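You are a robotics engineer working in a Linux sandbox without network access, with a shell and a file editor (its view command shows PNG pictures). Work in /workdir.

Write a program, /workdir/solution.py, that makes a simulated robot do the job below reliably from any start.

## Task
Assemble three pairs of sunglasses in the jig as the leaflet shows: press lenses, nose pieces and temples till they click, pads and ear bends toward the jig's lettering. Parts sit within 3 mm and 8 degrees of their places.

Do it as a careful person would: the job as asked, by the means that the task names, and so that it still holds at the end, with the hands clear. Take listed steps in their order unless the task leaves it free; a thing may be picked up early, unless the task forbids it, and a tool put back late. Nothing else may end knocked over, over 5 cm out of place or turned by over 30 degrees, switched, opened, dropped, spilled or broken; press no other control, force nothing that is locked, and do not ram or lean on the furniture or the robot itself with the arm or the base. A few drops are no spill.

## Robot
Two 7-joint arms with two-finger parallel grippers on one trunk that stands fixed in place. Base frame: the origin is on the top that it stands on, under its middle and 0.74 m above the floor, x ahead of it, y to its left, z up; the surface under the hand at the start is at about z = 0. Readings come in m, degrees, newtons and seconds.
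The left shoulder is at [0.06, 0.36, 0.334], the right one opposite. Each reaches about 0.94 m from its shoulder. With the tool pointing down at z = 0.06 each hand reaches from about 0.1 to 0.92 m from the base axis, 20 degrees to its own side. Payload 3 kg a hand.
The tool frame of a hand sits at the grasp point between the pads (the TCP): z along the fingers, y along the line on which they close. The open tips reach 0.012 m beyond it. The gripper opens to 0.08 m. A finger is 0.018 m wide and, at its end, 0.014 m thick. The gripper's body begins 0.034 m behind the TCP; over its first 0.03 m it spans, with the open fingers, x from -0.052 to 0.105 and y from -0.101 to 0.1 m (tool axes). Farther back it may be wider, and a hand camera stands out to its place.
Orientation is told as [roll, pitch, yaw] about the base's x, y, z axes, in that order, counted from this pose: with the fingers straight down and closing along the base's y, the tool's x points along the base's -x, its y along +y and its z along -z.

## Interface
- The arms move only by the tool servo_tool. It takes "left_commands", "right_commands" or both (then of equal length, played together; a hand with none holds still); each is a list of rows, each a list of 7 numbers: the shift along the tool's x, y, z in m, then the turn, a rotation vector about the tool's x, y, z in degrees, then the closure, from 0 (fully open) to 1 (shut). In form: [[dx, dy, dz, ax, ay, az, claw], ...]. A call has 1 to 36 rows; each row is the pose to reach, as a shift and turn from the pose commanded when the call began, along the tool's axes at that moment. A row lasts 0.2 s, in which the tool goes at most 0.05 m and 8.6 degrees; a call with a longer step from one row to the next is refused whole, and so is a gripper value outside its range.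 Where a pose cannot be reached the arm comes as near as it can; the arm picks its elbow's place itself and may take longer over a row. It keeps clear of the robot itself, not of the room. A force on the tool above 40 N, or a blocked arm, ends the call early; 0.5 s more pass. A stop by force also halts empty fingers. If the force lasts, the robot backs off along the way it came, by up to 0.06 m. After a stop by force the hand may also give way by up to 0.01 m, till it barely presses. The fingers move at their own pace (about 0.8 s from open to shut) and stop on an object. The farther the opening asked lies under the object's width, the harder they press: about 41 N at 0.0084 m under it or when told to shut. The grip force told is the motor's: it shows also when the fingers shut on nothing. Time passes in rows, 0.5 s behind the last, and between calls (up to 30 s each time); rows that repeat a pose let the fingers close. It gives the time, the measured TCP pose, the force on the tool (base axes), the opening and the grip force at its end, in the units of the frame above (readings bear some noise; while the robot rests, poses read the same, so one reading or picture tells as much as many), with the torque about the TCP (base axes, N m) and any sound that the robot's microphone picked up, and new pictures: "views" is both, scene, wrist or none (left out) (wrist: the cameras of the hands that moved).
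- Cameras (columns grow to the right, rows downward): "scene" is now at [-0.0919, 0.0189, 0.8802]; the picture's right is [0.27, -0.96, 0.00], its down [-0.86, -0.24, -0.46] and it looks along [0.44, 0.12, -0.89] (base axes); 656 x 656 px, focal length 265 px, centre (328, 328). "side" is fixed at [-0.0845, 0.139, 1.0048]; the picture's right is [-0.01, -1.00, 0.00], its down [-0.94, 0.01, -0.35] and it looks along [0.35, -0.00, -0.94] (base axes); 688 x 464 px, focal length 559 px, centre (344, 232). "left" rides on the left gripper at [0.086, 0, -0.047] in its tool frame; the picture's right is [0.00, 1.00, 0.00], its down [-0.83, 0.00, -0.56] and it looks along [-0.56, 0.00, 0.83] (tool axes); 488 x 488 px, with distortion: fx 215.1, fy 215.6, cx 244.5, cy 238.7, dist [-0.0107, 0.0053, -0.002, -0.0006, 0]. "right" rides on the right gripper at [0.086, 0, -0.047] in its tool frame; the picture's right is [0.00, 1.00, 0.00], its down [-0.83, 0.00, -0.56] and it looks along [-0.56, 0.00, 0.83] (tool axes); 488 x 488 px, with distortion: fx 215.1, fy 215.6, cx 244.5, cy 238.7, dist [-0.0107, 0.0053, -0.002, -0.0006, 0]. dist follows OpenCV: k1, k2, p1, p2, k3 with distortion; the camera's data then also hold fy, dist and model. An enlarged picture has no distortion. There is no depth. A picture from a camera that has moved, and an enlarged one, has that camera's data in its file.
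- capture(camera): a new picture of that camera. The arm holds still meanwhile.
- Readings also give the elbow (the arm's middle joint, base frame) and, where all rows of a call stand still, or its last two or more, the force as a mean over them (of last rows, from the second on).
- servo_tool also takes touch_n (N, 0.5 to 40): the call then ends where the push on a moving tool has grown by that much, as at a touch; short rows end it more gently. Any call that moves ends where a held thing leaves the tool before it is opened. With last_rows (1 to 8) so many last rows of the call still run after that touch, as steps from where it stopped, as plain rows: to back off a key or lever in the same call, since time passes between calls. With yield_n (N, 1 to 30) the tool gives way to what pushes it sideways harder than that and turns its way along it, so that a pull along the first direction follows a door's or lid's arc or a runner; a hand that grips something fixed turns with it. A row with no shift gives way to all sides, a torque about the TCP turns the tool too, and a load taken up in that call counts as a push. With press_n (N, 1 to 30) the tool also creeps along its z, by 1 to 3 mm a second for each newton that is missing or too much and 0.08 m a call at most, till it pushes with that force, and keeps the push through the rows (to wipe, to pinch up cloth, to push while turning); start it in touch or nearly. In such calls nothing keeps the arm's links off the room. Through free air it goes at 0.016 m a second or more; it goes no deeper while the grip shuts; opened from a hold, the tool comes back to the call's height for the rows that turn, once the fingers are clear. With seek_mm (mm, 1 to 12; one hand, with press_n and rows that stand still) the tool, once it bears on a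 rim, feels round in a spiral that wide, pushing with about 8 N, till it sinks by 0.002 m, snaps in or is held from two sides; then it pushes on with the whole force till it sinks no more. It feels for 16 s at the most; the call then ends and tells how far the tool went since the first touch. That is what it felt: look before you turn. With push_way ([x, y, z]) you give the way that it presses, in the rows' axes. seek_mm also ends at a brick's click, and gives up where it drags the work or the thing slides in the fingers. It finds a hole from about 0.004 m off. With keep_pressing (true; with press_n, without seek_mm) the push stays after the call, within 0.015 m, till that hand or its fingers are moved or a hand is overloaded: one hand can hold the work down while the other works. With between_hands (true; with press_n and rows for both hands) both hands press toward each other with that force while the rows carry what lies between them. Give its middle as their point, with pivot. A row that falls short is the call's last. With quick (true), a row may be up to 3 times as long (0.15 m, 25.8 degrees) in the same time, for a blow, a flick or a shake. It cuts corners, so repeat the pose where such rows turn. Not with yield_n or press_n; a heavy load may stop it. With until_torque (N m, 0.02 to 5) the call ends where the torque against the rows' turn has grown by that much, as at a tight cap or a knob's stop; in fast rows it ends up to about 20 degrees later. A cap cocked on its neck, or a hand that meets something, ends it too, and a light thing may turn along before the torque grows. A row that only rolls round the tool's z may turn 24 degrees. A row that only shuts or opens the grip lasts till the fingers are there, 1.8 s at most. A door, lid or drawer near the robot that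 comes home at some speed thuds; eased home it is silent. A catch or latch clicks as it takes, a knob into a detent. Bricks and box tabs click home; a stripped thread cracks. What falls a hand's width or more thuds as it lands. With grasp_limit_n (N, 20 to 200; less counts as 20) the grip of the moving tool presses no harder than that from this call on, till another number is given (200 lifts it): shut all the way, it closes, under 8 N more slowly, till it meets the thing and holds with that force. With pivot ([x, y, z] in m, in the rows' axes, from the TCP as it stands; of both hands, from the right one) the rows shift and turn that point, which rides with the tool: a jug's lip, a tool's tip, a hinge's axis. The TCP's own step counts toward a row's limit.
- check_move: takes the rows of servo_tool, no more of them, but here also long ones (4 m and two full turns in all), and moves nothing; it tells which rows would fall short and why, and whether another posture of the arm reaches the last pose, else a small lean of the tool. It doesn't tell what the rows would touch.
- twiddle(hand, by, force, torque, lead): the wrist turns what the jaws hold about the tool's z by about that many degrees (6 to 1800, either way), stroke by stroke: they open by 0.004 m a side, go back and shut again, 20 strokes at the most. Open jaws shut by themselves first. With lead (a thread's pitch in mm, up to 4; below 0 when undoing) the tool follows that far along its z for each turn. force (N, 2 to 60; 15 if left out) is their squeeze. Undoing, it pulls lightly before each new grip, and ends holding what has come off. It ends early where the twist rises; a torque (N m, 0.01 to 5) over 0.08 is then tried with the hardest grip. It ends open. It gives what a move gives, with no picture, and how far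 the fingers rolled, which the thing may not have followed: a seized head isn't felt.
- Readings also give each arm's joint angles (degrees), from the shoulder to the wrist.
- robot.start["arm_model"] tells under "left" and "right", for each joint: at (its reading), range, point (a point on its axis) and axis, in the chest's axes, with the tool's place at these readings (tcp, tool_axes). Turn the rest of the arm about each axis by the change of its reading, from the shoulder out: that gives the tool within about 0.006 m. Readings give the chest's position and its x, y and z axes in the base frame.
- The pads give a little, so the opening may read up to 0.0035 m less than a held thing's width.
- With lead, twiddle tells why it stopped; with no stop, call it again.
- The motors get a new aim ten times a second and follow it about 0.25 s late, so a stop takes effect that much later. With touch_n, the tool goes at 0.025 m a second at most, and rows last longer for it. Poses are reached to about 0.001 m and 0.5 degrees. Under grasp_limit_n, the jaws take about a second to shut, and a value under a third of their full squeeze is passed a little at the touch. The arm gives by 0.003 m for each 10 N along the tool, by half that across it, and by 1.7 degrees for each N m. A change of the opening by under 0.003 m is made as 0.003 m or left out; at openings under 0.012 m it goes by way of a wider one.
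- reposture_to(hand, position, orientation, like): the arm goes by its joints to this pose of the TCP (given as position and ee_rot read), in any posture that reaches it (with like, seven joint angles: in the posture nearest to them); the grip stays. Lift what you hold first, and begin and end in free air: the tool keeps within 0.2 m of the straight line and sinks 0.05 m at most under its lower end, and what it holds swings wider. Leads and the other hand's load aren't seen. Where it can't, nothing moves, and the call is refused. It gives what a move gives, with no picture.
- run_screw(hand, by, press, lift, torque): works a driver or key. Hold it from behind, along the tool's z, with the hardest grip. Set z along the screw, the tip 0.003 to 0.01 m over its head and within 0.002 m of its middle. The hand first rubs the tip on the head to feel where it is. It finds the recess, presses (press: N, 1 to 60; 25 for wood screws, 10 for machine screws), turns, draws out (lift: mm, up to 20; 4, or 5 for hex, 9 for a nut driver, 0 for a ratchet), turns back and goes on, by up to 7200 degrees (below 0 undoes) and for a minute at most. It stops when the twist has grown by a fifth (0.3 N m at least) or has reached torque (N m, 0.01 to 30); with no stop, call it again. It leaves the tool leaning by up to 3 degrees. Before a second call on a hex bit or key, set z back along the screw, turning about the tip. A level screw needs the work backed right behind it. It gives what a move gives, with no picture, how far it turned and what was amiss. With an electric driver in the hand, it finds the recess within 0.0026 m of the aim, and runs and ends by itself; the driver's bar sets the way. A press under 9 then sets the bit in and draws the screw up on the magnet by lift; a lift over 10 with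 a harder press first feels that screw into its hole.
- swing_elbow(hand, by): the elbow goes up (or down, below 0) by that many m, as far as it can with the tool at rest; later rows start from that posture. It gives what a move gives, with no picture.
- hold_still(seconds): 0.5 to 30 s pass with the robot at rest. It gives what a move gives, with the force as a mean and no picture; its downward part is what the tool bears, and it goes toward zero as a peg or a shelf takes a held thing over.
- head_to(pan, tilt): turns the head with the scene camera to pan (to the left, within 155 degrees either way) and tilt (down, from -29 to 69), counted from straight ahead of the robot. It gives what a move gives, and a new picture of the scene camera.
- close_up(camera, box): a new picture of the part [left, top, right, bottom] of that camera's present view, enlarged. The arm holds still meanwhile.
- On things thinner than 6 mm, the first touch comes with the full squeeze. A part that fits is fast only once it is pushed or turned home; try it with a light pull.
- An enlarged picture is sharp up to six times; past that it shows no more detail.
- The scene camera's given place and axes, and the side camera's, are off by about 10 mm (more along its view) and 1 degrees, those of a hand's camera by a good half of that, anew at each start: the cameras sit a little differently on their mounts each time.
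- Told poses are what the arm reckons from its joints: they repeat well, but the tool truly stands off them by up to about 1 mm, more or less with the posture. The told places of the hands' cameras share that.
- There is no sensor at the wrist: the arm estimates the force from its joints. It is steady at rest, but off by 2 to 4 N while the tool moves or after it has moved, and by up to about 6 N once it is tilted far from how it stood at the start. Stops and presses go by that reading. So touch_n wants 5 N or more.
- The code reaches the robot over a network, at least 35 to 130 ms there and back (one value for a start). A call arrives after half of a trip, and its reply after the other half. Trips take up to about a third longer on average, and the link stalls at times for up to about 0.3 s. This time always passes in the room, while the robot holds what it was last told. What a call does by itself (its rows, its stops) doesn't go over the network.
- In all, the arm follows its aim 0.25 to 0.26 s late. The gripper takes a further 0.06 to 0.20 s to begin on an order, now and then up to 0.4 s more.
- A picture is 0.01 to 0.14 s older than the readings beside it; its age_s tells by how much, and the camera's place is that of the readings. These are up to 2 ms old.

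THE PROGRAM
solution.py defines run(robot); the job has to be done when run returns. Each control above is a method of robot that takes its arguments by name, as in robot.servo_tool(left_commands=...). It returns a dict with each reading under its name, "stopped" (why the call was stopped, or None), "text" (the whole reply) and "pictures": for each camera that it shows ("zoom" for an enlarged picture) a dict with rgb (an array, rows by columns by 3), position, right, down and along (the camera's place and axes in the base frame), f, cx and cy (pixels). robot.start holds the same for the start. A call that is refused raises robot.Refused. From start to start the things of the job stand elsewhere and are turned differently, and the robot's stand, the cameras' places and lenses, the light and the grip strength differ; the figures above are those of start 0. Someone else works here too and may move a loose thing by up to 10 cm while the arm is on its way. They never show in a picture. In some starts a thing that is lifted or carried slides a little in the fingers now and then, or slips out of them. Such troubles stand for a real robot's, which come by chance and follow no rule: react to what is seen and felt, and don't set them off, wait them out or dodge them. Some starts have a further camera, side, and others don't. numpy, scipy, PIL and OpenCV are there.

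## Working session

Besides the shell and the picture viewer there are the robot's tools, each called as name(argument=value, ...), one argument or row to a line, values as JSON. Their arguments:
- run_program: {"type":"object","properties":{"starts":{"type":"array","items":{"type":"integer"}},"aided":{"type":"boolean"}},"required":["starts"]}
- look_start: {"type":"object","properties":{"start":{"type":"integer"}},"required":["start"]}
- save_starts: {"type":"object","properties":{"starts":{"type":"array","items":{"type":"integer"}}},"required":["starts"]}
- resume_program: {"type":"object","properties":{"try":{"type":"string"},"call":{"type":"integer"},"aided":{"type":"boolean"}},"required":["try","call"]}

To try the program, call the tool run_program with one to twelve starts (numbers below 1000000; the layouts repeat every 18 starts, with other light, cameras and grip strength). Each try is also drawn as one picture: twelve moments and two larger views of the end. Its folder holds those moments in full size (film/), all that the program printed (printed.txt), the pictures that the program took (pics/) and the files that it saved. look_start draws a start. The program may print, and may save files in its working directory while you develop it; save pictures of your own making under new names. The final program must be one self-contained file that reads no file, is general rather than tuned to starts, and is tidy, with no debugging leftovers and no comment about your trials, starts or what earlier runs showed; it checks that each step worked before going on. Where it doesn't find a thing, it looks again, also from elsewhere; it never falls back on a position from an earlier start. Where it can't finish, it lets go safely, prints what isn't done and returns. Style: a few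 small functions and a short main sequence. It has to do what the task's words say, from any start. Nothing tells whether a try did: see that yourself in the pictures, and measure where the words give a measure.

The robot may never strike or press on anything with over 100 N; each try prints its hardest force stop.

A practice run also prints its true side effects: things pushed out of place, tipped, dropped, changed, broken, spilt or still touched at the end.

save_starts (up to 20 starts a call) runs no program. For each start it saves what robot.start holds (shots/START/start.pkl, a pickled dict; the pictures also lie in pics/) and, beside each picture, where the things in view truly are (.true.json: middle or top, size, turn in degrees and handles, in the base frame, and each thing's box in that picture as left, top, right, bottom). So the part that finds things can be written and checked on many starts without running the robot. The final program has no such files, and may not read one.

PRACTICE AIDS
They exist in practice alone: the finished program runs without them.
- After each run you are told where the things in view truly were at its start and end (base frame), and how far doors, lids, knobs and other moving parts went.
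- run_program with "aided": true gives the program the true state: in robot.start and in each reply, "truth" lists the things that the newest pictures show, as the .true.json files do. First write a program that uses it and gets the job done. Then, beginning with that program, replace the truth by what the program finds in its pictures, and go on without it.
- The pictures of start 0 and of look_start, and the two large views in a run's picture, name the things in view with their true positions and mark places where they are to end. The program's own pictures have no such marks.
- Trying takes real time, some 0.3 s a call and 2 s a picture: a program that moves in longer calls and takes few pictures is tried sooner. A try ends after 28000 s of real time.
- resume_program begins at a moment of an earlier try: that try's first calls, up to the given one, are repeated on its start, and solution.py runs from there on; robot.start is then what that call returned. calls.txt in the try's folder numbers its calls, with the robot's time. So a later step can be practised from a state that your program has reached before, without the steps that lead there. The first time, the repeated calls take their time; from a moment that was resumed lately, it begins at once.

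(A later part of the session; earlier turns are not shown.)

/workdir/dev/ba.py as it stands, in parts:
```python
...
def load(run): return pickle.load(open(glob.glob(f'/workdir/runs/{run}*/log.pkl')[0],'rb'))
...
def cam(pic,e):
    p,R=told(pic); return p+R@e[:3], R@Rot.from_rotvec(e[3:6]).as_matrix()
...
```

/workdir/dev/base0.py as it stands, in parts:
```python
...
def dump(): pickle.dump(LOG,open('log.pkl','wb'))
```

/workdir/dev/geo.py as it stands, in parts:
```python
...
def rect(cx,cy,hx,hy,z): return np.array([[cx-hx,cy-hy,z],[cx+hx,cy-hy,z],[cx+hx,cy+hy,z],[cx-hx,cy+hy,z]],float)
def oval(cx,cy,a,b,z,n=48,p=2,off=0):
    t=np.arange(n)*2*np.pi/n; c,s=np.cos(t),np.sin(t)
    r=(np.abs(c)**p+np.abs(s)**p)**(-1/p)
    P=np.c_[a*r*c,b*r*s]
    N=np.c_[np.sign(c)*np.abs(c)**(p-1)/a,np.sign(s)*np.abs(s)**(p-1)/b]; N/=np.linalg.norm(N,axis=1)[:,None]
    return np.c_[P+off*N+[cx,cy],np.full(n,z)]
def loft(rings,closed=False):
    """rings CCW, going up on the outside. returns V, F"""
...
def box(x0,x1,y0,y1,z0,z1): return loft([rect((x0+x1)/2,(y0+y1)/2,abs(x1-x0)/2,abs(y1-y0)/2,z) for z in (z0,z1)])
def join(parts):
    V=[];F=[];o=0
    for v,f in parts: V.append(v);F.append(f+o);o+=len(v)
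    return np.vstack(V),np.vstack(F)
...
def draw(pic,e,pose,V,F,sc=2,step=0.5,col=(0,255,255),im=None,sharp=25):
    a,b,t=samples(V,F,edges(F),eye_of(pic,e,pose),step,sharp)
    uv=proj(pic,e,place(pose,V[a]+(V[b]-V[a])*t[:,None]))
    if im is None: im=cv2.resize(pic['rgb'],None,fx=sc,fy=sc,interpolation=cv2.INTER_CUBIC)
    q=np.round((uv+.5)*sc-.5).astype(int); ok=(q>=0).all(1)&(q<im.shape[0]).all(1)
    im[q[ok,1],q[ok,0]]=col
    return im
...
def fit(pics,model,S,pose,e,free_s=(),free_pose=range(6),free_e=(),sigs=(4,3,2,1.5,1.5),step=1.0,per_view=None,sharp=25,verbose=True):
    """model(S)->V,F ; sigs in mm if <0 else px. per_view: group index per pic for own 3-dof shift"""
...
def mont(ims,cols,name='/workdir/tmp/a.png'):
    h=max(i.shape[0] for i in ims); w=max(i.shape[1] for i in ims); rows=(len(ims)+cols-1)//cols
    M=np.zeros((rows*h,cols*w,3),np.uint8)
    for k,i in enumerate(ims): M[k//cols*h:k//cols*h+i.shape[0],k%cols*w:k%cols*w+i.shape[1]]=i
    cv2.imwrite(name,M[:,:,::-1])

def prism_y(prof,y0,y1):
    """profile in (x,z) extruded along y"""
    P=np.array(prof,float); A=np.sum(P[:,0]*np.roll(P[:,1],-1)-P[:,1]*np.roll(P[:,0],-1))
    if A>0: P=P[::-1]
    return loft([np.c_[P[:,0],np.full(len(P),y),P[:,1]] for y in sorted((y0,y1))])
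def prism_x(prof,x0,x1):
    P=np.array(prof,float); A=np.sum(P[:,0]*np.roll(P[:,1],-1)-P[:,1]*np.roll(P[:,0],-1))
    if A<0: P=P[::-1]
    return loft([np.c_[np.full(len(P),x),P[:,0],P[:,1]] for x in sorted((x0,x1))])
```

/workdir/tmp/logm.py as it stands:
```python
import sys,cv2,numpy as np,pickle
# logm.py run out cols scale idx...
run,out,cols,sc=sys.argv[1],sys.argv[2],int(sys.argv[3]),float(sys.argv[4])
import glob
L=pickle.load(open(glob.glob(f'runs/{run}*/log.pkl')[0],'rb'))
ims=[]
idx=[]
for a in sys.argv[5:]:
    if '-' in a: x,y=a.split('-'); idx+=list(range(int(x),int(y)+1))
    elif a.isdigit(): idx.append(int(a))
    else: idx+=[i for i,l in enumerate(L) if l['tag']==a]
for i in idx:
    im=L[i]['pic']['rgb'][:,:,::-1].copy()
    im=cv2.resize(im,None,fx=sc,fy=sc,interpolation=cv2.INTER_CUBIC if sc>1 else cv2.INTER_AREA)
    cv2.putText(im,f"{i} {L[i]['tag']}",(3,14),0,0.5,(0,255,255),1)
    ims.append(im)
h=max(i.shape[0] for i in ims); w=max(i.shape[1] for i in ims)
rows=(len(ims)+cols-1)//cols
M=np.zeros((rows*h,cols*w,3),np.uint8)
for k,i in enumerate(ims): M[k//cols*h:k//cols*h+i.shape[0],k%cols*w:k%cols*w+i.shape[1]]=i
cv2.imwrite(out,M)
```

run_program(
  starts=[0,3,14],
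  aided=true,
)

```text
start 0: the program ran to its end; ended at 38 s after 49 calls; force stops 0; side effects: none; picture: runs/005_start0/film.png
truly, at the start (base frame, m): black sunglass front middle [0.489, 0.166, 0.011], turned 92.0 degrees; red sunglass front middle [0.389, 0.154, 0.022], turned -84.0 degrees; cream sunglass front middle [0.385, -0.006, 0.019], turned -36.0 degrees; square green lens middle [0.292, -0.149, 0.024], turned -89.0 degrees; black click-in temple middle [0.385, 0.373, 0.078], turned -180.0 degrees; square green lens middle [0.293, -0.212, 0.024], turned -90.0 degrees; black click-in temple middle [0.345, 0.373, 0.078], turned -180.0 degrees; nose piece middle [0.151, 0.03, 0.005], turned -77.0 degrees; round brown lens middle [0.437, -0.14, 0.024], turned -90.0 degrees; red click-in temple middle [0.305, 0.373, 0.078], turned -180.0 degrees; round brown lens middle [0.429, -0.205, 0.024], turned -87.0 degrees; red click-in temple middle [0.265, 0.373, 0.078], turned -180.0 degrees; nose piece middle [0.192, 0.089, 0.005], turned 111.0 degrees; oval blue lens middle [0.365, -0.14, 0.024], turned -90.0 degrees; cream click-in temple middle [0.465, 0.373, 0.078], turned -180.0 degrees; oval blue lens middle [0.364, -0.225, 0.023], turned -93.0 degrees
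truly, at the end (base frame, m): black sunglass front middle [0.489, 0.166, 0.011], turned 92.0 degrees; red sunglass front middle [0.389, 0.154, 0.022], turned -84.0 degrees; cream sunglass front middle [0.385, -0.006, 0.019], turned -36.0 degrees; square green lens middle [0.292, -0.149, 0.024], turned -89.0 degrees; black click-in temple middle [0.385, 0.373, 0.078], turned -180.0 degrees; square green lens middle [0.293, -0.212, 0.024], turned -90.0 degrees; black click-in temple middle [0.345, 0.373, 0.078], turned -180.0 degrees; nose piece middle [0.151, 0.03, 0.005], turned -77.0 degrees; round brown lens middle [0.437, -0.14, 0.024], turned -90.0 degrees; red click-in temple middle [0.305, 0.373, 0.078], turned -180.0 degrees; round brown lens middle [0.429, -0.205, 0.024], turned -87.0 degrees; red click-in temple middle [0.265, 0.373, 0.078], turned -180.0 degrees; nose piece middle [0.192, 0.089, 0.005], turned 111.0 degrees; oval blue lens middle [0.365, -0.14, 0.024], turned -90.0 degrees; cream click-in temple middle [0.465, 0.373, 0.078], turned -180.0 degrees; oval blue lens middle [0.364, -0.225, 0.023], turned -93.0 degrees
left [0.45 0.44 0.33] [0.45, 0.4401, 0.3299] [0.0, 0.0, 0.0] None [0.2, -0.9, 0.0] 0.0799 0.0 [-10.4, -26.0, -1.1, 145.6, -0.5, 60.5, -11.1]
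right [0.45 0.02 0.3 ] [0.4495, 0.0203, 0.2999] [0.0, -0.1, 0.0] None [0.9, -0.8, 0.5] 0.0799 0.0 [36.4, 1.4, 8.0, 121.8, -0.3, 56.8, 44.5]
right [ 0.43   -0.0056  0.1219] [0.4305, -0.0061, 0.1224] [0.0, 34.0, -0.3] None [0.6, -0.2, -1.6] 0.0799 0.1 [29.4, 26.9, 8.2, 113.5, 17.6, 68.6, 27.2]
right [ 0.3647 -0.0056  0.1295] [0.3643, -0.006, 0.1297] [0.0, 0.1, 0.2] None [1.2, -2.1, 0.7] 0.0799 0.1 [42.3, 7.9, 6.7, 144.0, -1.8, 28.3, 50.4]
right [ 0.3793 -0.0149  0.1308] [0.3799, -0.0144, 0.1302] [0.0, 4.9, 59.9] None [0.2, -0.6, -0.7] 0.0799 0.2 [35.2, 9.8, 11.9, 139.7, -5.2, 35.6, -8.5]
right [0.3801 0.0034 0.1308] [0.38, 0.0032, 0.1309] [-0.2, 4.8, -59.7] None [0.6, -0.9, -0.4] 0.0799 0.0 [44.7, 9.6, 3.4, 141.4, 8.8, 28.1, 100.0]
right [ 0.3847 -0.0068  0.1313] [0.3846, -0.0071, 0.1315] [0.0, 9.7, 99.7] None [-1.2, 0.5, -1.9] 0.0799 0.1 [34.8, 11.5, 13.9, 136.6, -16.2, 39.5, -38.0]
right [ 0.3856 -0.0053  0.1313] [0.3855, -0.0048, 0.1319] [0.0, 9.9, -99.9] None [1.4, -1.0, -1.4] 0.0799 0.1 [-3.7, 12.4, 47.5, 146.4, -10.4, 17.6, -207.8]
right [ 0.42 -0.08  0.25] [0.3999, -0.0355, 0.1796] [2.3, 6.2, -59.4] None [0.2, -0.4, -2.8] 0.0799 0.0 [-46.5, 86.7, 95.2, 138.1, -83.0, 84.5, -208.8]
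right [ 0.41   -0.1397  0.0869] [0.3987, -0.0366, 0.1781] [2.2, 6.2, -58.9] None [0.6, 0.6, -1.0] 0.0799 0.1 [-45.4, 98.7, 97.6, 138.2, -89.1, 95.0, -208.6]
right [ 0.3671 -0.1397  0.1013] [0.3979, -0.037, 0.1779] [2.3, 6.1, -58.9] None [0.6, -1.0, 0.0] 0.0799 0.1 [-45.5, 98.6, 97.6, 138.4, -89.1, 95.0, -208.5]
right [ 0.3657 -0.138   0.1013] [0.3965, -0.0362, 0.1778] [2.3, 6.1, -58.4] None [1.3, 0.6, 0.0] 0.0799 0.1 [-45.4, 98.6, 97.6, 138.4, -89.1, 95.0, -208.9]
right [ 0.3663 -0.1416  0.1013] [0.3818, -0.0799, 0.1458] [1.4, 3.2, -59.7] None [-0.1, 0.6, -0.3] 0.0799 0.1 [-53.4, 98.8, 93.2, 145.2, -92.1, 95.5, -208.8]
right [ 0.3654 -0.088   0.0921] [0.3657, -0.0879, 0.0926] [0.1, -35.1, -89.9] None [0.3, -0.1, -0.2] 0.0799 0.1 [-25.5, 72.5, 81.1, 129.0, -75.2, 106.9, -169.4]
right [ 0.42 -0.08  0.25] [0.3871, -0.0839, 0.158] [-7.8, -20.7, -50.4] None [-0.5, -0.9, -0.4] 0.0799 0.0 [-35.2, 98.7, 99.0, 136.6, -93.0, 124.3, -208.8]

start 3: the program ran to its end; ended at 40 s after 49 calls; force stops 0; side effects: none; picture: runs/005_start3/film.png
truly, at the start (base frame, m): black sunglass front middle [0.26, 0.025, 0.012], turned -180.0 degrees; red sunglass front middle [0.28, -0.064, 0.019], turned -165.0 degrees; cream sunglass front middle [0.177, 0.204, 0.006], turned 105.0 degrees; square green lens middle [0.293, -0.24, 0.024], turned -90.0 degrees; black click-in temple middle [0.385, 0.273, 0.078], turned -180.0 degrees; square green lens middle [0.293, -0.312, 0.024], turned -90.0 degrees; black click-in temple middle [0.345, 0.273, 0.078], turned -180.0 degrees; nose piece middle [0.163, -0.165, 0.005], turned -71.0 degrees; round brown lens middle [0.437, -0.24, 0.024], turned -90.0 degrees; red click-in temple middle [0.305, 0.273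, 0.078], turned -180.0 degrees; round brown lens middle [0.434, -0.319, 0.024], turned -89.0 degrees; red click-in temple middle [0.265, 0.273, 0.078], turned -180.0 degrees; nose piece middle [0.501, -0.193, 0.005], turned 49.0 degrees; oval blue lens middle [0.365, -0.24, 0.024], turned -90.0 degrees; cream click-in temple middle [0.465, 0.273, 0.078], turned -180.0 degrees; oval blue lens middle [0.36, -0.316, 0.024], turned -93.0 degrees
truly, at the end (base frame, m): black sunglass front middle [0.26, 0.025, 0.012], turned -180.0 degrees; red sunglass front middle [0.28, -0.064, 0.019], turned -165.0 degrees; cream sunglass front middle [0.177, 0.204, 0.006], turned 105.0 degrees; square green lens middle [0.293, -0.24, 0.024], turned -90.0 degrees; black click-in temple middle [0.385, 0.273, 0.078], turned -180.0 degrees; square green lens middle [0.293, -0.312, 0.024], turned -90.0 degrees; black click-in temple middle [0.345, 0.273, 0.078], turned -180.0 degrees; nose piece middle [0.163, -0.165, 0.005], turned -71.0 degrees; round brown lens middle [0.437, -0.24, 0.024], turned -90.0 degrees; red click-in temple middle [0.305, 0.273, 0.078], turned -180.0 degrees; round brown lens middle [0.434, -0.319, 0.024], turned -89.0 degrees; red click-in temple middle [0.265, 0.273, 0.078], turned -180.0 degrees; nose piece middle [0.501, -0.193, 0.005], turned 49.0 degrees; oval blue lens middle [0.365, -0.24, 0.024], turned -90.0 degrees; cream click-in temple middle [0.465, 0.273, 0.078], turned -180.0 degrees; oval blue lens middle [0.36, -0.316, 0.024], turned -93.0 degrees
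left [0.45 0.34 0.33] [0.4499, 0.3401, 0.3304] [0.0, -0.1, 0.0] None [4.2, -0.8, 0.2] 0.0801 0.0 [2.8, -27.6, 0.2, 146.8, 0.1, 60.8, 2.8]
right [ 0.45 -0.08  0.3 ] [0.4497, -0.0794, 0.2998] [-0.1, 0.1, 0.1] None [1.4, -3.4, 1.0] 0.0801 0.0 [16.5, -9.8, 18.8, 134.2, 3.7, 55.3, 32.9]
right [ 0.325  -0.0636  0.1219] [0.3259, -0.0634, 0.1219] [0.2, 33.8, 0.2] None [1.5, 0.4, -0.4] 0.0801 0.0 [19.3, 11.9, 20.5, 138.4, 20.1, 58.7, 25.4]
right [ 0.2597 -0.0636  0.1295] [0.2595, -0.0632, 0.1295] [0.0, 0.1, -0.1] None [1.1, -1.1, -0.3] 0.0801 0.0 [27.4, -8.0, 31.3, 163.8, 10.6, 23.5, 48.8]
right [ 0.2743 -0.0729  0.1308] [0.2747, -0.0734, 0.1308] [0.0, 5.0, 59.7] None [-1.2, -1.1, 1.4] 0.0801 0.0 [30.7, -6.3, 23.7, 160.6, 4.2, 30.2, -9.3]
right [ 0.2751 -0.0546  0.1308] [0.2749, -0.0543, 0.1314] [-0.1, 4.7, -59.9] None [-1.2, -1.8, -0.4] 0.0801 0.0 [24.2, -6.1, 32.8, 161.7, 19.9, 22.6, 98.4]
right [ 0.2797 -0.0648  0.1313] [0.2797, -0.0651, 0.1308] [0.0, 9.6, 100.2] None [-0.8, -1.3, 1.7] 0.0801 0.2 [29.4, -4.2, 26.0, 157.5, -9.0, 33.3, -37.2]
right [ 0.2806 -0.0633  0.1313] [0.2804, -0.063, 0.1314] [0.0, 9.8, -100.1] None [-2.0, -2.5, -1.4] 0.0801 0.0 [86.2, -7.9, -35.5, 167.1, 0.7, 10.8, -209.9]
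right [ 0.42 -0.18  0.25] [0.3363, -0.1105, 0.1786] [2.2, 6.1, -59.7] None [-0.6, -1.5, 0.1] 0.0801 0.2 [116.1, -87.5, -82.7, 155.3, -81.3, 84.3, -208.6]
right [ 0.482  -0.2397  0.0869] [0.3386, -0.1112, 0.178] [1.9, 6.3, -58.8] None [-0.4, -2.1, 0.1] 0.0801 0.0 [117.6, -98.7, -82.7, 154.6, -85.7, 94.5, -209.0]
right [ 0.4391 -0.2397  0.1013] [0.3387, -0.1112, 0.1781] [1.9, 6.3, -58.8] None [-0.7, -2.2, 0.0] 0.0801 0.1 [117.6, -98.6, -82.7, 154.6, -85.7, 94.5, -209.0]
right [ 0.4377 -0.238   0.1013] [0.3377, -0.1108, 0.1783] [2.0, 5.6, -58.8] None [-0.3, -1.3, 0.9] 0.0801 0.1 [118.0, -98.2, -82.5, 154.7, -85.8, 94.7, -208.5]
right [ 0.4383 -0.2416  0.1013] [0.3392, -0.1132, 0.176] [2.0, 5.6, -58.8] None [0.3, -0.2, 1.2] 0.0801 0.1 [117.4, -98.2, -82.8, 154.8, -86.0, 94.6, -209.0]
right [ 0.4374 -0.188   0.0921] [0.4375, -0.1888, 0.0926] [0.0, -35.2, -90.3] None [-0.2, 2.5, 2.4] 0.0801 0.0 [137.2, -72.2, -98.1, 133.1, -83.2, 107.3, -181.9]
right [ 0.42 -0.18  0.25] [0.4321, -0.1883, 0.1377] [-6.7, -25.3, -62.4] None [-0.2, 0.8, -0.9] 0.0801 0.0 [126.8, -75.2, -88.5, 141.3, -86.1, 104.7, -208.9]

start 14: the program ran to its end; ended at 39 s after 49 calls; force stops 0; side effects: none; picture: runs/005_start14/film.png
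truly, at the start (base frame, m): black sunglass front middle [0.433, -0.018, 0.019], turned 105.0 degrees; red sunglass front middle [0.2, 0.215, 0.009], turned 160.0 degrees; cream sunglass front middle [0.301, 0.077, 0.024], turned 37.0 degrees; square green lens middle [0.296, -0.147, 0.024], turned -93.0 degrees; black click-in temple middle [0.385, 0.373, 0.078], turned -180.0 degrees; square green lens middle [0.295, -0.215, 0.024], turned -96.0 degrees; black click-in temple middle [0.345, 0.373, 0.078], turned -180.0 degrees; nose piece middle [0.309, 0.03, 0.018], turned -163.0 degrees; round brown lens middle [0.437, -0.14, 0.024], turned -90.0 degrees; red click-in temple middle [0.305, 0.373, 0.078], turned -180.0 degrees; round brown lens middle [0.437, -0.212, 0.024], turned -90.0 degrees; red click-in temple middle [0.265, 0.373, 0.078], turned -180.0 degrees; nose piece middle [0.247, -0.335, 0.005], turned 128.0 degrees; oval blue lens middle [0.364, -0.144, 0.024], turned -93.0 degrees; cream click-in temple middle [0.465, 0.373, 0.078], turned -180.0 degrees; oval blue lens middle [0.366, -0.219, 0.024], turned -84.0 degrees
truly, at the end (base frame, m): black sunglass front middle [0.433, -0.018, 0.019], turned 105.0 degrees; red sunglass front middle [0.2, 0.215, 0.009], turned 160.0 degrees; cream sunglass front middle [0.301, 0.077, 0.024], turned 37.0 degrees; square green lens middle [0.296, -0.147, 0.024], turned -93.0 degrees; black click-in temple middle [0.385, 0.373, 0.078], turned -180.0 degrees; square green lens middle [0.295, -0.215, 0.024], turned -96.0 degrees; black click-in temple middle [0.345, 0.373, 0.078], turned -180.0 degrees; nose piece middle [0.309, 0.03, 0.018], turned -163.0 degrees; round brown lens middle [0.437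, -0.14, 0.024], turned -90.0 degrees; red click-in temple middle [0.305, 0.373, 0.078], turned -180.0 degrees; round brown lens middle [0.437, -0.212, 0.024], turned -90.0 degrees; red click-in temple middle [0.265, 0.373, 0.078], turned -180.0 degrees; nose piece middle [0.247, -0.335, 0.005], turned 128.0 degrees; oval blue lens middle [0.364, -0.144, 0.024], turned -93.0 degrees; cream click-in temple middle [0.465, 0.373, 0.078], turned -180.0 degrees; oval blue lens middle [0.366, -0.219, 0.024], turned -84.0 degrees
left [0.45 0.44 0.33] [0.4498, 0.4405, 0.3297] [-0.1, 0.0, 0.0] None [0.6, -2.2, -0.3] 0.08 0.1 [-2.5, -26.4, -8.6, 145.5, -4.2, 60.7, -8.1]
right [0.45 0.02 0.3 ] [0.4492, 0.0204, 0.3002] [0.0, -0.1, 0.0] None [1.4, -1.5, 0.2] 0.08 0.1 [27.9, 1.3, 16.5, 121.9, -0.5, 56.8, 44.7]
right [ 0.478  -0.0176  0.1219] [0.4778, -0.0181, 0.1212] [0.1, 33.8, 0.2] None [-0.6, -1.1, 1.0] 0.08 0.0 [20.8, 32.0, 14.0, 105.8, 11.6, 71.8, 27.9]
right [ 0.4127 -0.0176  0.1295] [0.4134, -0.0172, 0.1302] [0.1, 0.5, -0.3] None [0.3, -1.0, 0.9] 0.08 0.0 [31.8, 11.3, 11.8, 138.8, -3.8, 30.5, 46.9]
right [ 0.4273 -0.0269  0.1308] [0.427, -0.0267, 0.131] [-0.3, 4.8, 59.9] None [-1.4, -0.8, 1.2] 0.08 0.1 [24.3, 13.2, 17.8, 134.9, -9.6, 37.3, -10.2]
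right [ 0.4281 -0.0086  0.1308] [0.4289, -0.0093, 0.1303] [-0.2, 4.9, -59.8] None [-0.1, -1.0, -0.3] 0.08 0.1 [36.5, 12.9, 6.2, 136.4, 6.8, 30.1, 96.5]
right [ 0.4327 -0.0188  0.1313] [0.432, -0.0181, 0.1319] [0.0, 10.1, 100.2] None [-1.5, -0.8, 0.3] 0.08 0.1 [22.5, 15.4, 21.5, 131.6, -21.4, 41.7, -39.6]
right [ 0.4336 -0.0173  0.1313] [0.434, -0.0177, 0.1313] [0.2, 10.2, -100.1] None [-0.7, 0.0, -0.2] 0.08 0.1 [-19.9, 22.5, 56.6, 140.1, -30.8, 22.5, -198.3]
right [ 0.42 -0.08  0.25] [0.4271, -0.0407, 0.1778] [2.1, 6.2, -62.0] None [0.8, -0.8, 0.5] 0.08 0.0 [-45.4, 98.6, 97.8, 134.8, -89.4, 95.1, -208.9]
right [ 0.341  -0.1467  0.0869] [0.4252, -0.0409, 0.1768] [2.0, 6.1, -62.0] None [0.5, -0.6, 0.0] 0.08 0.0 [-45.4, 98.5, 97.6, 135.0, -89.5, 95.1, -208.7]
right [ 0.2981 -0.1467  0.1013] [0.4234, -0.0409, 0.176] [2.0, 6.1, -62.0] None [0.0, 0.1, 0.7] 0.08 0.1 [-45.6, 98.5, 97.5, 135.4, -89.5, 94.9, -208.5]
right [ 0.2967 -0.145   0.1013] [0.4222, -0.0411, 0.176] [2.0, 6.1, -61.5] None [0.3, -0.4, 0.8] 0.08 0.0 [-45.6, 98.5, 97.5, 135.5, -89.5, 94.9, -208.9]
right [ 0.2973 -0.1486  0.1013] [0.3057, -0.14, 0.1066] [0.5, 0.3, -60.1] None [-0.8, 0.2, 0.7] 0.08 0.1 [-66.3, 81.2, 86.3, 161.3, -90.9, 80.0, -205.1]
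right [ 0.2964 -0.095   0.0921] [0.2969, -0.0942, 0.0926] [-0.1, -35.1, -90.0] None [0.8, -0.5, 0.8] 0.08 0.1 [-25.1, 68.5, 81.3, 137.4, -69.9, 102.0, -162.0]
right [ 0.42 -0.08  0.25] [0.3534, -0.0886, 0.165] [-7.9, -18.8, -46.6] None [0.5, -0.5, 1.4] 0.08 0.0 [-36.9, 98.5, 99.8, 141.8, -90.0, 123.0, -208.7]
```

```bash
cd /workdir
cat >> dev/geo.py <<'E'
def jig_mesh():
    P=[box(-117.4,117.4,-97.4,97.4,0,8)]
    for k in(-72,0,72):
        P.append(box(k-16,k+18,-76,76,8,13))
        for s in(-1,1):
            P.append(loft([oval(k+8,s*88,6,6,z,24) for z in (7,8.5)]))
            P.append(prism_x([(s*y,z) for y,z in[(77,8),(77,20.4),(74.3,20.4),(71.8,17.4),(71.8,8)]],k+8-12,k+8+12))
            for t in(-1,1):
                P.append(prism_y([(k+8+t*x,z) for x,z in[(12,8),(12,20.4),(9.35,20.4),(6.85,17.4),(6.85,8)]],s*64.4,s*71.9))
    return join(P)
E
cat > tmp/t3.py <<'E'
import sys; sys.path.insert(0,'dev')
from geo import *
out={}
ims=[]
for st,J,name in((0,(0.365,0.02),'cream'),(3,(0.365,-0.08),'red'),(14,(0.365,0.02),'black')):
    L=load(f'005_start{st}')
    idx=[i for i,l in enumerate(L) if l['tag'].startswith('jig')]
    pics=[L[i]['pic'] for i in idx]
    jm=jig_mesh(); pose=np.array([*J,0,0,0,0]); e=np.zeros(6)
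    S,pose,e,_=fit(pics,lambda S:jm,{},pose,e,free_pose=[0,1,2,5],free_e=range(6),sigs=(-6,-5,-4,-3,-2,-2,-1.5,-1,-1),step=3,verbose=False)
    S,pose,e,d=fit(pics,lambda S:jm,{},pose,e,free_e=range(6),sigs=(2,2,1.5,1.5),step=2,per_view=list(range(6)))
    out[st]=(pose,e,d)
    t=[t for t in L[0]['truth'] if name+' sunglass' in t['name']][0]; print(t)
    for i in (1,2,3): ims.append(L[i]['pic']['rgb'])
pickle.dump(out,open('tmp/jig005.pkl','wb'))
mont(ims,3)
E
time python3 tmp/t3.py
```

```text
med res 0.516 pose [364.99  20.08  -0.32] [-0.03  0.    0.07] e [ 1.47 -1.49  5.45] [ 0.184  0.179 -0.357] {}
[[ 0.06  0.    0.06 -0.03 -0.01  0.  ]
 [ 0.03  0.08  0.01  0.04 -0.02 -0.04]
 [-0.   -0.16  0.08 -0.03 -0.01 -0.02]
 [-0.01  0.02  0.03 -0.02  0.02  0.01]
 [-0.02  0.03 -0.07  0.01  0.05  0.02]
 [-0.06  0.02 -0.11  0.04 -0.03  0.02]]
{'name': 'cream sunglass front', 'centre': [0.385, -0.006, 0.019], 'size': [0.143, 0.042, 0.012], 'yaw': -36.0, 'tilt': 0, 'foot_top_z': [0.013, 0.025]}
med res 0.432 pose [364.75 -80.68  -0.37] [-0.11  0.02  0.09] e [7.18 2.04 3.98] [ 0.924 -0.412  0.224] {}
[[-0.25  0.01 -0.01 -0.   -0.01  0.02]
 [-0.03 -0.01  0.16 -0.03  0.02  0.01]
 [ 0.19 -0.11 -0.01 -0.01 -0.   -0.04]
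 [-0.1   0.03 -0.05  0.03 -0.    0.01]
 [-0.01  0.19  0.04  0.03  0.02 -0.  ]
 [ 0.2  -0.12 -0.14 -0.02 -0.03 -0.01]]
{'name': 'red sunglass front', 'centre': [0.28, -0.064, 0.019], 'size': [0.143, 0.053, 0.012], 'yaw': -165.0, 'tilt': 0, 'foot_top_z': [0.013, 0.025]}
med res 0.493 pose [365.36  20.53  -0.77] [-0.02 -0.07  0.02] e [-1.61  4.12  8.36] [ 0.172 -0.297  0.426] {}
[[-0.06 -0.04 -0.   -0.05 -0.   -0.  ]
 [-0.17 -0.13  0.08  0.02  0.02 -0.  ]
 [ 0.12 -0.04  0.03  0.    0.03 -0.01]
 [ 0.14 -0.02  0.03  0.03 -0.05 -0.  ]
 [-0.09  0.16 -0.06  0.01 -0.02  0.01]
 [ 0.04  0.07 -0.08 -0.01  0.02  0.01]]
{'name': 'black sunglass front', 'centre': [0.433, -0.018, 0.019], 'size': [0.143, 0.046, 0.012], 'yaw': 105.0, 'tilt': 0, 'foot_top_z': [0.013, 0.025]}
real	0m3.800s
user	0m5.087s
sys	0m0.181s
```

View /workdir/tmp/a.png

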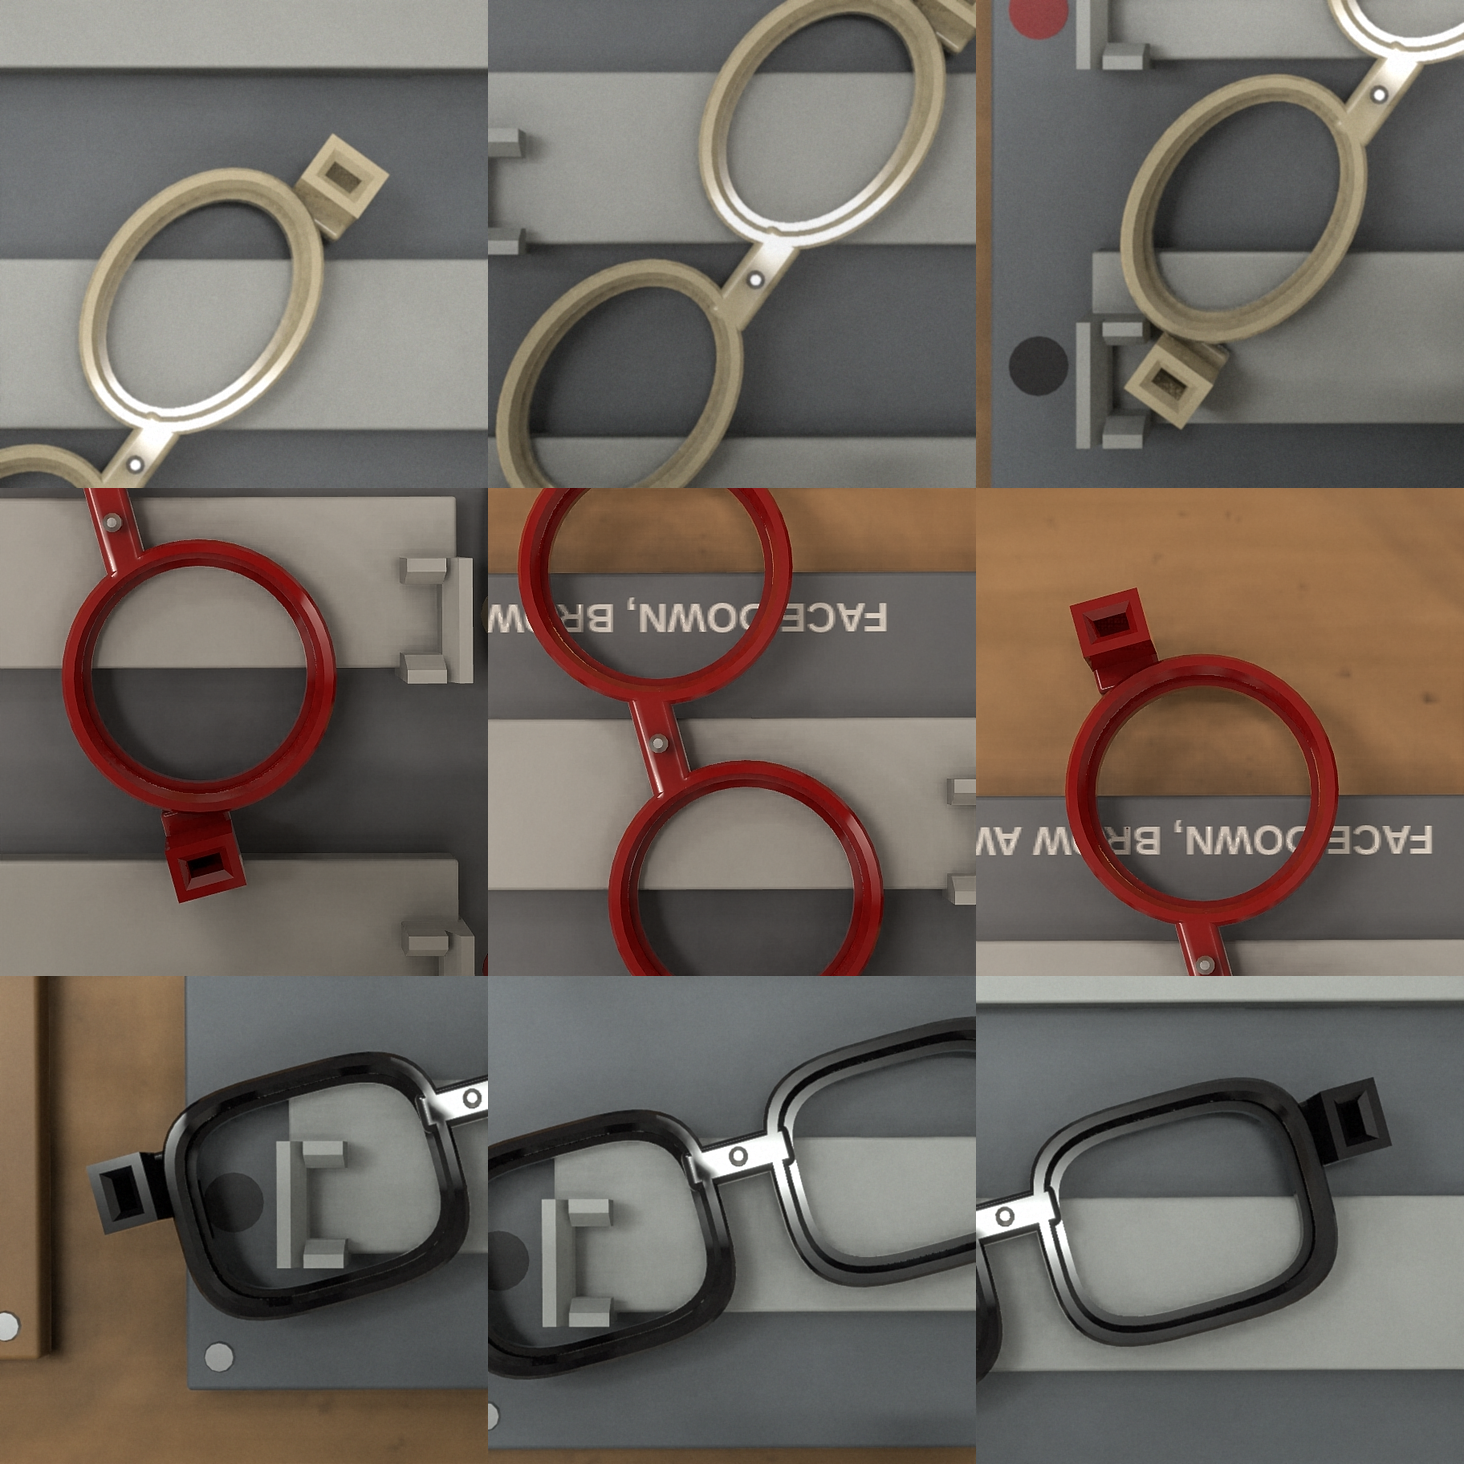

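```bash
cd /workdir; cat > tmp/t4.py <<'E'
import sys; sys.path.insert(0,'dev')
from geo import *
C=pickle.load(open('tmp/jig005.pkl','rb'))
def front(S):
    g=type('o',(),S); P=[]
    for s in(-1,1):
        P.append(loft([oval(0,s*g.ly,g.a,g.b,z,48,g.p,o) for o,z in[(g.out,0),(g.out,g.h),(g.ct,g.h),(g.wall,g.cz),(g.wall,g.lz),(g.ledge,g.lz),(g.ledge,0)]],True))
        P.append(loft([rect(g.sx,s*g.sy,a,b,z) for a,b,z in[(g.sa,g.sb,0),(g.sa,g.sb,g.sh),(g.ma,g.mb,g.sh),(g.ha,g.hb,g.hz),(g.ha,g.hb,3)]]))
        P.append(box(g.sx-6.4,g.sx+6.4,s*57.5,s*61,0,g.ez))
    P.append(box(g.bx-g.bw,g.bx+g.bw,-9,9,g.b0,g.bz))
    P.append(loft([oval(g.px,0,r,r,z,16) for r,z in[(g.pr,4),(g.pr,g.pz-1),(g.pt,g.pz)]]))
    return join(P)
S0=dict(ly=31,out=4,h=5,ct=1.5,wall=0.2,cz=3.5,lz=1.5,ledge=-1.5,sx=8,sy=66,sa=6.5,sb=5.5,sh=12,ma=4.5,mb=3.3,ha=3,hb=1.8,hz=10,ez=4,bx=9,bw=3.5,b0=0.5,bz=5,px=9,pr=1.6,pt=1,pz=11)
ims=[]
for st,name,sh in((0,'cream',dict(a=24,b=17,p=2)),(3,'red',dict(a=22.5,b=22.5,p=2)),(14,'black',dict(a=24,b=19,p=3.5))):
    L=load(f'005_start{st}'); jp,e,d=C[st]
    pics=[]
    for l in L:
        if l['tag'].startswith('front'):
            p=dict(l['pic']); pos,R=cam(p,e+d[int(l['tag'][-1])]); p.update(position=pos,right=R[:,0],down=R[:,1],along=R[:,2]); pics.append(p)
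    t=[t for t in L[0]['truth'] if name+' sunglass' in t['name']][0]
    pose=np.array([*(np.array(t['centre'][:2])+jp[:2]-np.round(jp[:2]*200)/200),0.013+jp[2],0,0,np.radians(t['yaw']+90)])
    S=dict(S0,**sh); z=np.zeros(6)
    S,pose,_,_=fit(pics,front,S,pose,z,free_s=['ly','sy','sx','bx','px'],free_pose=[0,1,5],sigs=(-1,-.7,-.5,-.5),step=1.5)
    S,pose,_,_=fit(pics,front,S,pose,z,free_s=[k for k in S if k not in('a','b')and(k!='p' or name=='black')],free_pose=[0,1,5],sigs=(-.5,-.4,-.3,-.2,-.2),step=1)
    ims+=[draw(pics[i],z,pose,*front(S),sc=1.5,step=0.5) for i in (3,7)]
mont(ims[:2]+ims[4:],2)
E
time python3 tmp/t4.py
```

```text
med res 0.772 pose [385.06  -5.89  12.68] [ 0.    0.   54.15] e [0. 0. 0.] [0. 0. 0.] {'ly': 31.01, 'sy': 66.53, 'sx': 7.93, 'bx': 8.34, 'px': 7.93}
med res 0.497 pose [385.02  -5.84  12.68] [ 0.    0.   54.16] e [0. 0. 0.] [0. 0. 0.] {'ly': 31.0, 'out': 3.95, 'h': 5.0, 'ct': 1.5, 'wall': 0.18, 'cz': 3.5, 'lz': 1.63, 'ledge': -1.46, 'sx': 7.91, 'sy': 66.48, 'sa': 6.56, 'sb': 5.06, 'sh': 12.33, 'ma': 4.56, 'mb': 3.05, 'ha': 3.13, 'hb': 1.63, 'hz': 10.85, 'ez': 3.97, 'bx': 8.21, 'bw': 3.59, 'b0': 0.52, 'bz': 5.61, 'px': 7.94, 'pr': 1.79, 'pt': 0.92, 'pz': 10.8}
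med res 0.973 pose [279.71 -64.69  12.63] [  0.     0.   -74.68] e [0. 0. 0.] [0. 0. 0.] {'ly': 31.17, 'sy': 66.54, 'sx': 8.14, 'bx': 8.49, 'px': 8.18}
med res 0.806 pose [279.65 -64.7   12.63] [  0.     0.   -74.68] e [0. 0. 0.] [0. 0. 0.] {'ly': 31.36, 'out': 3.92, 'h': 4.79, 'ct': 1.79, 'wall': 0.18, 'cz': 3.11, 'lz': 1.82, 'ledge': -1.33, 'sx': 8.11, 'sy': 66.49, 'sa': 6.49, 'sb': 5.01, 'sh': 12.37, 'ma': 4.58, 'mb': 3.08, 'ha': 3.14, 'hb': 1.66, 'hz': 10.98, 'ez': 3.72, 'bx': 8.22, 'bw': 3.81, 'b0': 1.66, 'bz': 5.09, 'px': 8.1, 'pr': 1.8, 'pt': 0.92, 'pz': 10.86}
med res 0.823 pose [433.46 -17.4   12.23] [  0.     0.   195.13] e [0. 0. 0.] [0. 0. 0.] {'ly': 30.91, 'sy': 66.29, 'sx': 8.18, 'bx': 9.07, 'px': 8.25}
med res 0.607 pose [433.56 -17.36  12.23] [  0.     0.   195.12] e [0. 0. 0.] [0. 0. 0.] {'ly': 30.86, 'out': 3.89, 'h': 5.16, 'ct': 1.5, 'wall': 0.19, 'cz': 3.39, 'lz': 1.28, 'ledge': -1.39, 'sx': 8.31, 'sy': 66.47, 'sa': 6.45, 'sb': 5.05, 'sh': 12.43, 'ma': 4.55, 'mb': 3.05, 'ha': 3.17, 'hb': 1.66, 'hz': 10.89, 'ez': 3.65, 'bx': 9.08, 'bw': 3.14, 'b0': -0.34, 'bz': 4.86, 'px': 8.28, 'pr': 1.8, 'pt': 0.94, 'pz': 10.77, 'p': 3.53}
real	0m10.417s
user	0m12.144s
sys	0m0.245s
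```

View /workdir/tmp/a.png

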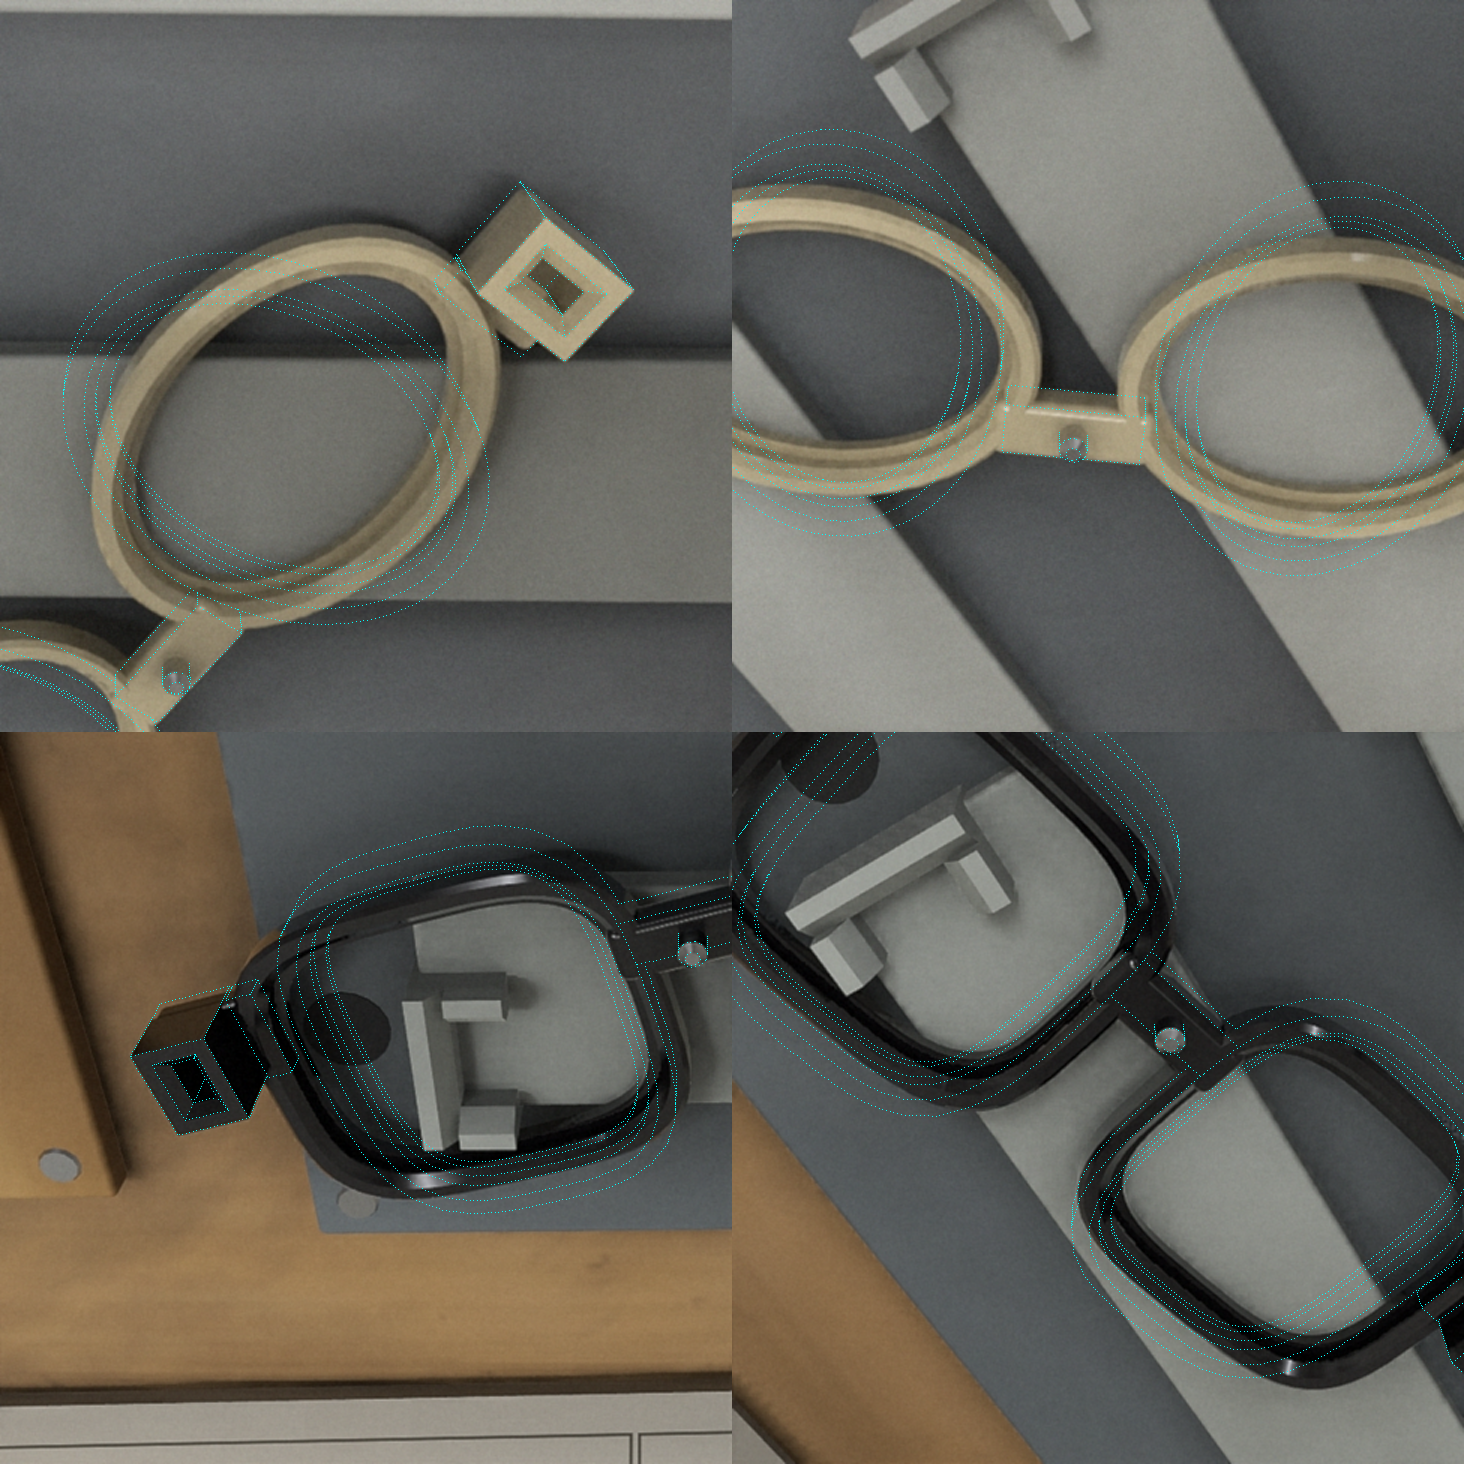

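```bash
cd /workdir; sed -i 's/oval(0,s\*g.ly,g.a,g.b,/oval(0,s*g.ly,g.b,g.a,/; s/sy=66,sa=6.5,sb=5.5,sh=12,ma=4.5,mb=3.3,ha=3,hb=1.8,hz=10/sy=66.5,sa=6.5,sb=5,sh=12.4,ma=4.55,mb=3.05,ha=3.15,hb=1.65,hz=10.9/; s/bx=9,bw=3.5,b0=0.5,bz=5,px=9/bx=8,bw=3.6,b0=0.5,bz=5.5,px=8/; s/mont(ims\[:2\]+ims\[4:\],2)/mont([i[100:600] for i in ims],2)/' tmp/t4.py; python3 tmp/t4.py
```

```text
med res 0.974 pose [384.94  -5.91  12.68] [ 0.    0.   54.15] e [0. 0. 0.] [0. 0. 0.] {'ly': 31.41, 'sy': 66.46, 'sx': 8.0, 'bx': 8.28, 'px': 7.93}
med res 0.736 pose [384.93  -5.91  12.68] [ 0.    0.   54.16] e [0. 0. 0.] [0. 0. 0.] {'ly': 31.59, 'out': 3.92, 'h': 4.86, 'ct': 1.63, 'wall': 0.15, 'cz': 3.76, 'lz': 1.86, 'ledge': -1.37, 'sx': 8.02, 'sy': 66.47, 'sa': 6.57, 'sb': 5.07, 'sh': 12.35, 'ma': 4.56, 'mb': 3.06, 'ha': 3.12, 'hb': 1.64, 'hz': 10.9, 'ez': 4.72, 'bx': 8.02, 'bw': 3.97, 'b0': 1.63, 'bz': 5.44, 'px': 8.05, 'pr': 1.79, 'pt': 0.92, 'pz': 10.78}
med res 0.94 pose [279.68 -64.7   12.63] [  0.     0.   -74.69] e [0. 0. 0.] [0. 0. 0.] {'ly': 31.17, 'sy': 66.49, 'sx': 8.09, 'bx': 8.16, 'px': 8.03}
med res 0.807 pose [279.65 -64.7   12.63] [  0.     0.   -74.68] e [0. 0. 0.] [0. 0. 0.] {'ly': 31.37, 'out': 3.91, 'h': 4.76, 'ct': 1.8, 'wall': 0.18, 'cz': 3.11, 'lz': 1.77, 'ledge': -1.32, 'sx': 8.11, 'sy': 66.49, 'sa': 6.5, 'sb': 5.02, 'sh': 12.37, 'ma': 4.58, 'mb': 3.08, 'ha': 3.14, 'hb': 1.66, 'hz': 10.99, 'ez': 3.63, 'bx': 8.18, 'bw': 3.85, 'b0': 1.07, 'bz': 5.02, 'px': 8.11, 'pr': 1.8, 'pt': 0.91, 'pz': 10.85}
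med res 0.901 pose [433.36 -17.41  12.23] [  0.     0.   195.11] e [0. 0. 0.] [0. 0. 0.] {'ly': 31.32, 'sy': 66.47, 'sx': 8.09, 'bx': 8.01, 'px': 8.12}
med res 0.835 pose [433.3  -17.43  12.23] [  0.     0.   195.13] e [0. 0. 0.] [0. 0. 0.] {'ly': 31.32, 'out': 4.03, 'h': 5.61, 'ct': 1.6, 'wall': 0.32, 'cz': 4.36, 'lz': 1.49, 'ledge': -1.13, 'sx': 8.03, 'sy': 66.47, 'sa': 6.45, 'sb': 5.05, 'sh': 12.41, 'ma': 4.55, 'mb': 3.05, 'ha': 3.17, 'hb': 1.65, 'hz': 10.9, 'ez': 3.95, 'bx': 8.04, 'bw': 3.86, 'b0': 1.96, 'bz': 5.07, 'px': 8.02, 'pr': 1.79, 'pt': 0.94, 'pz': 10.8, 'p': 3.21}
```

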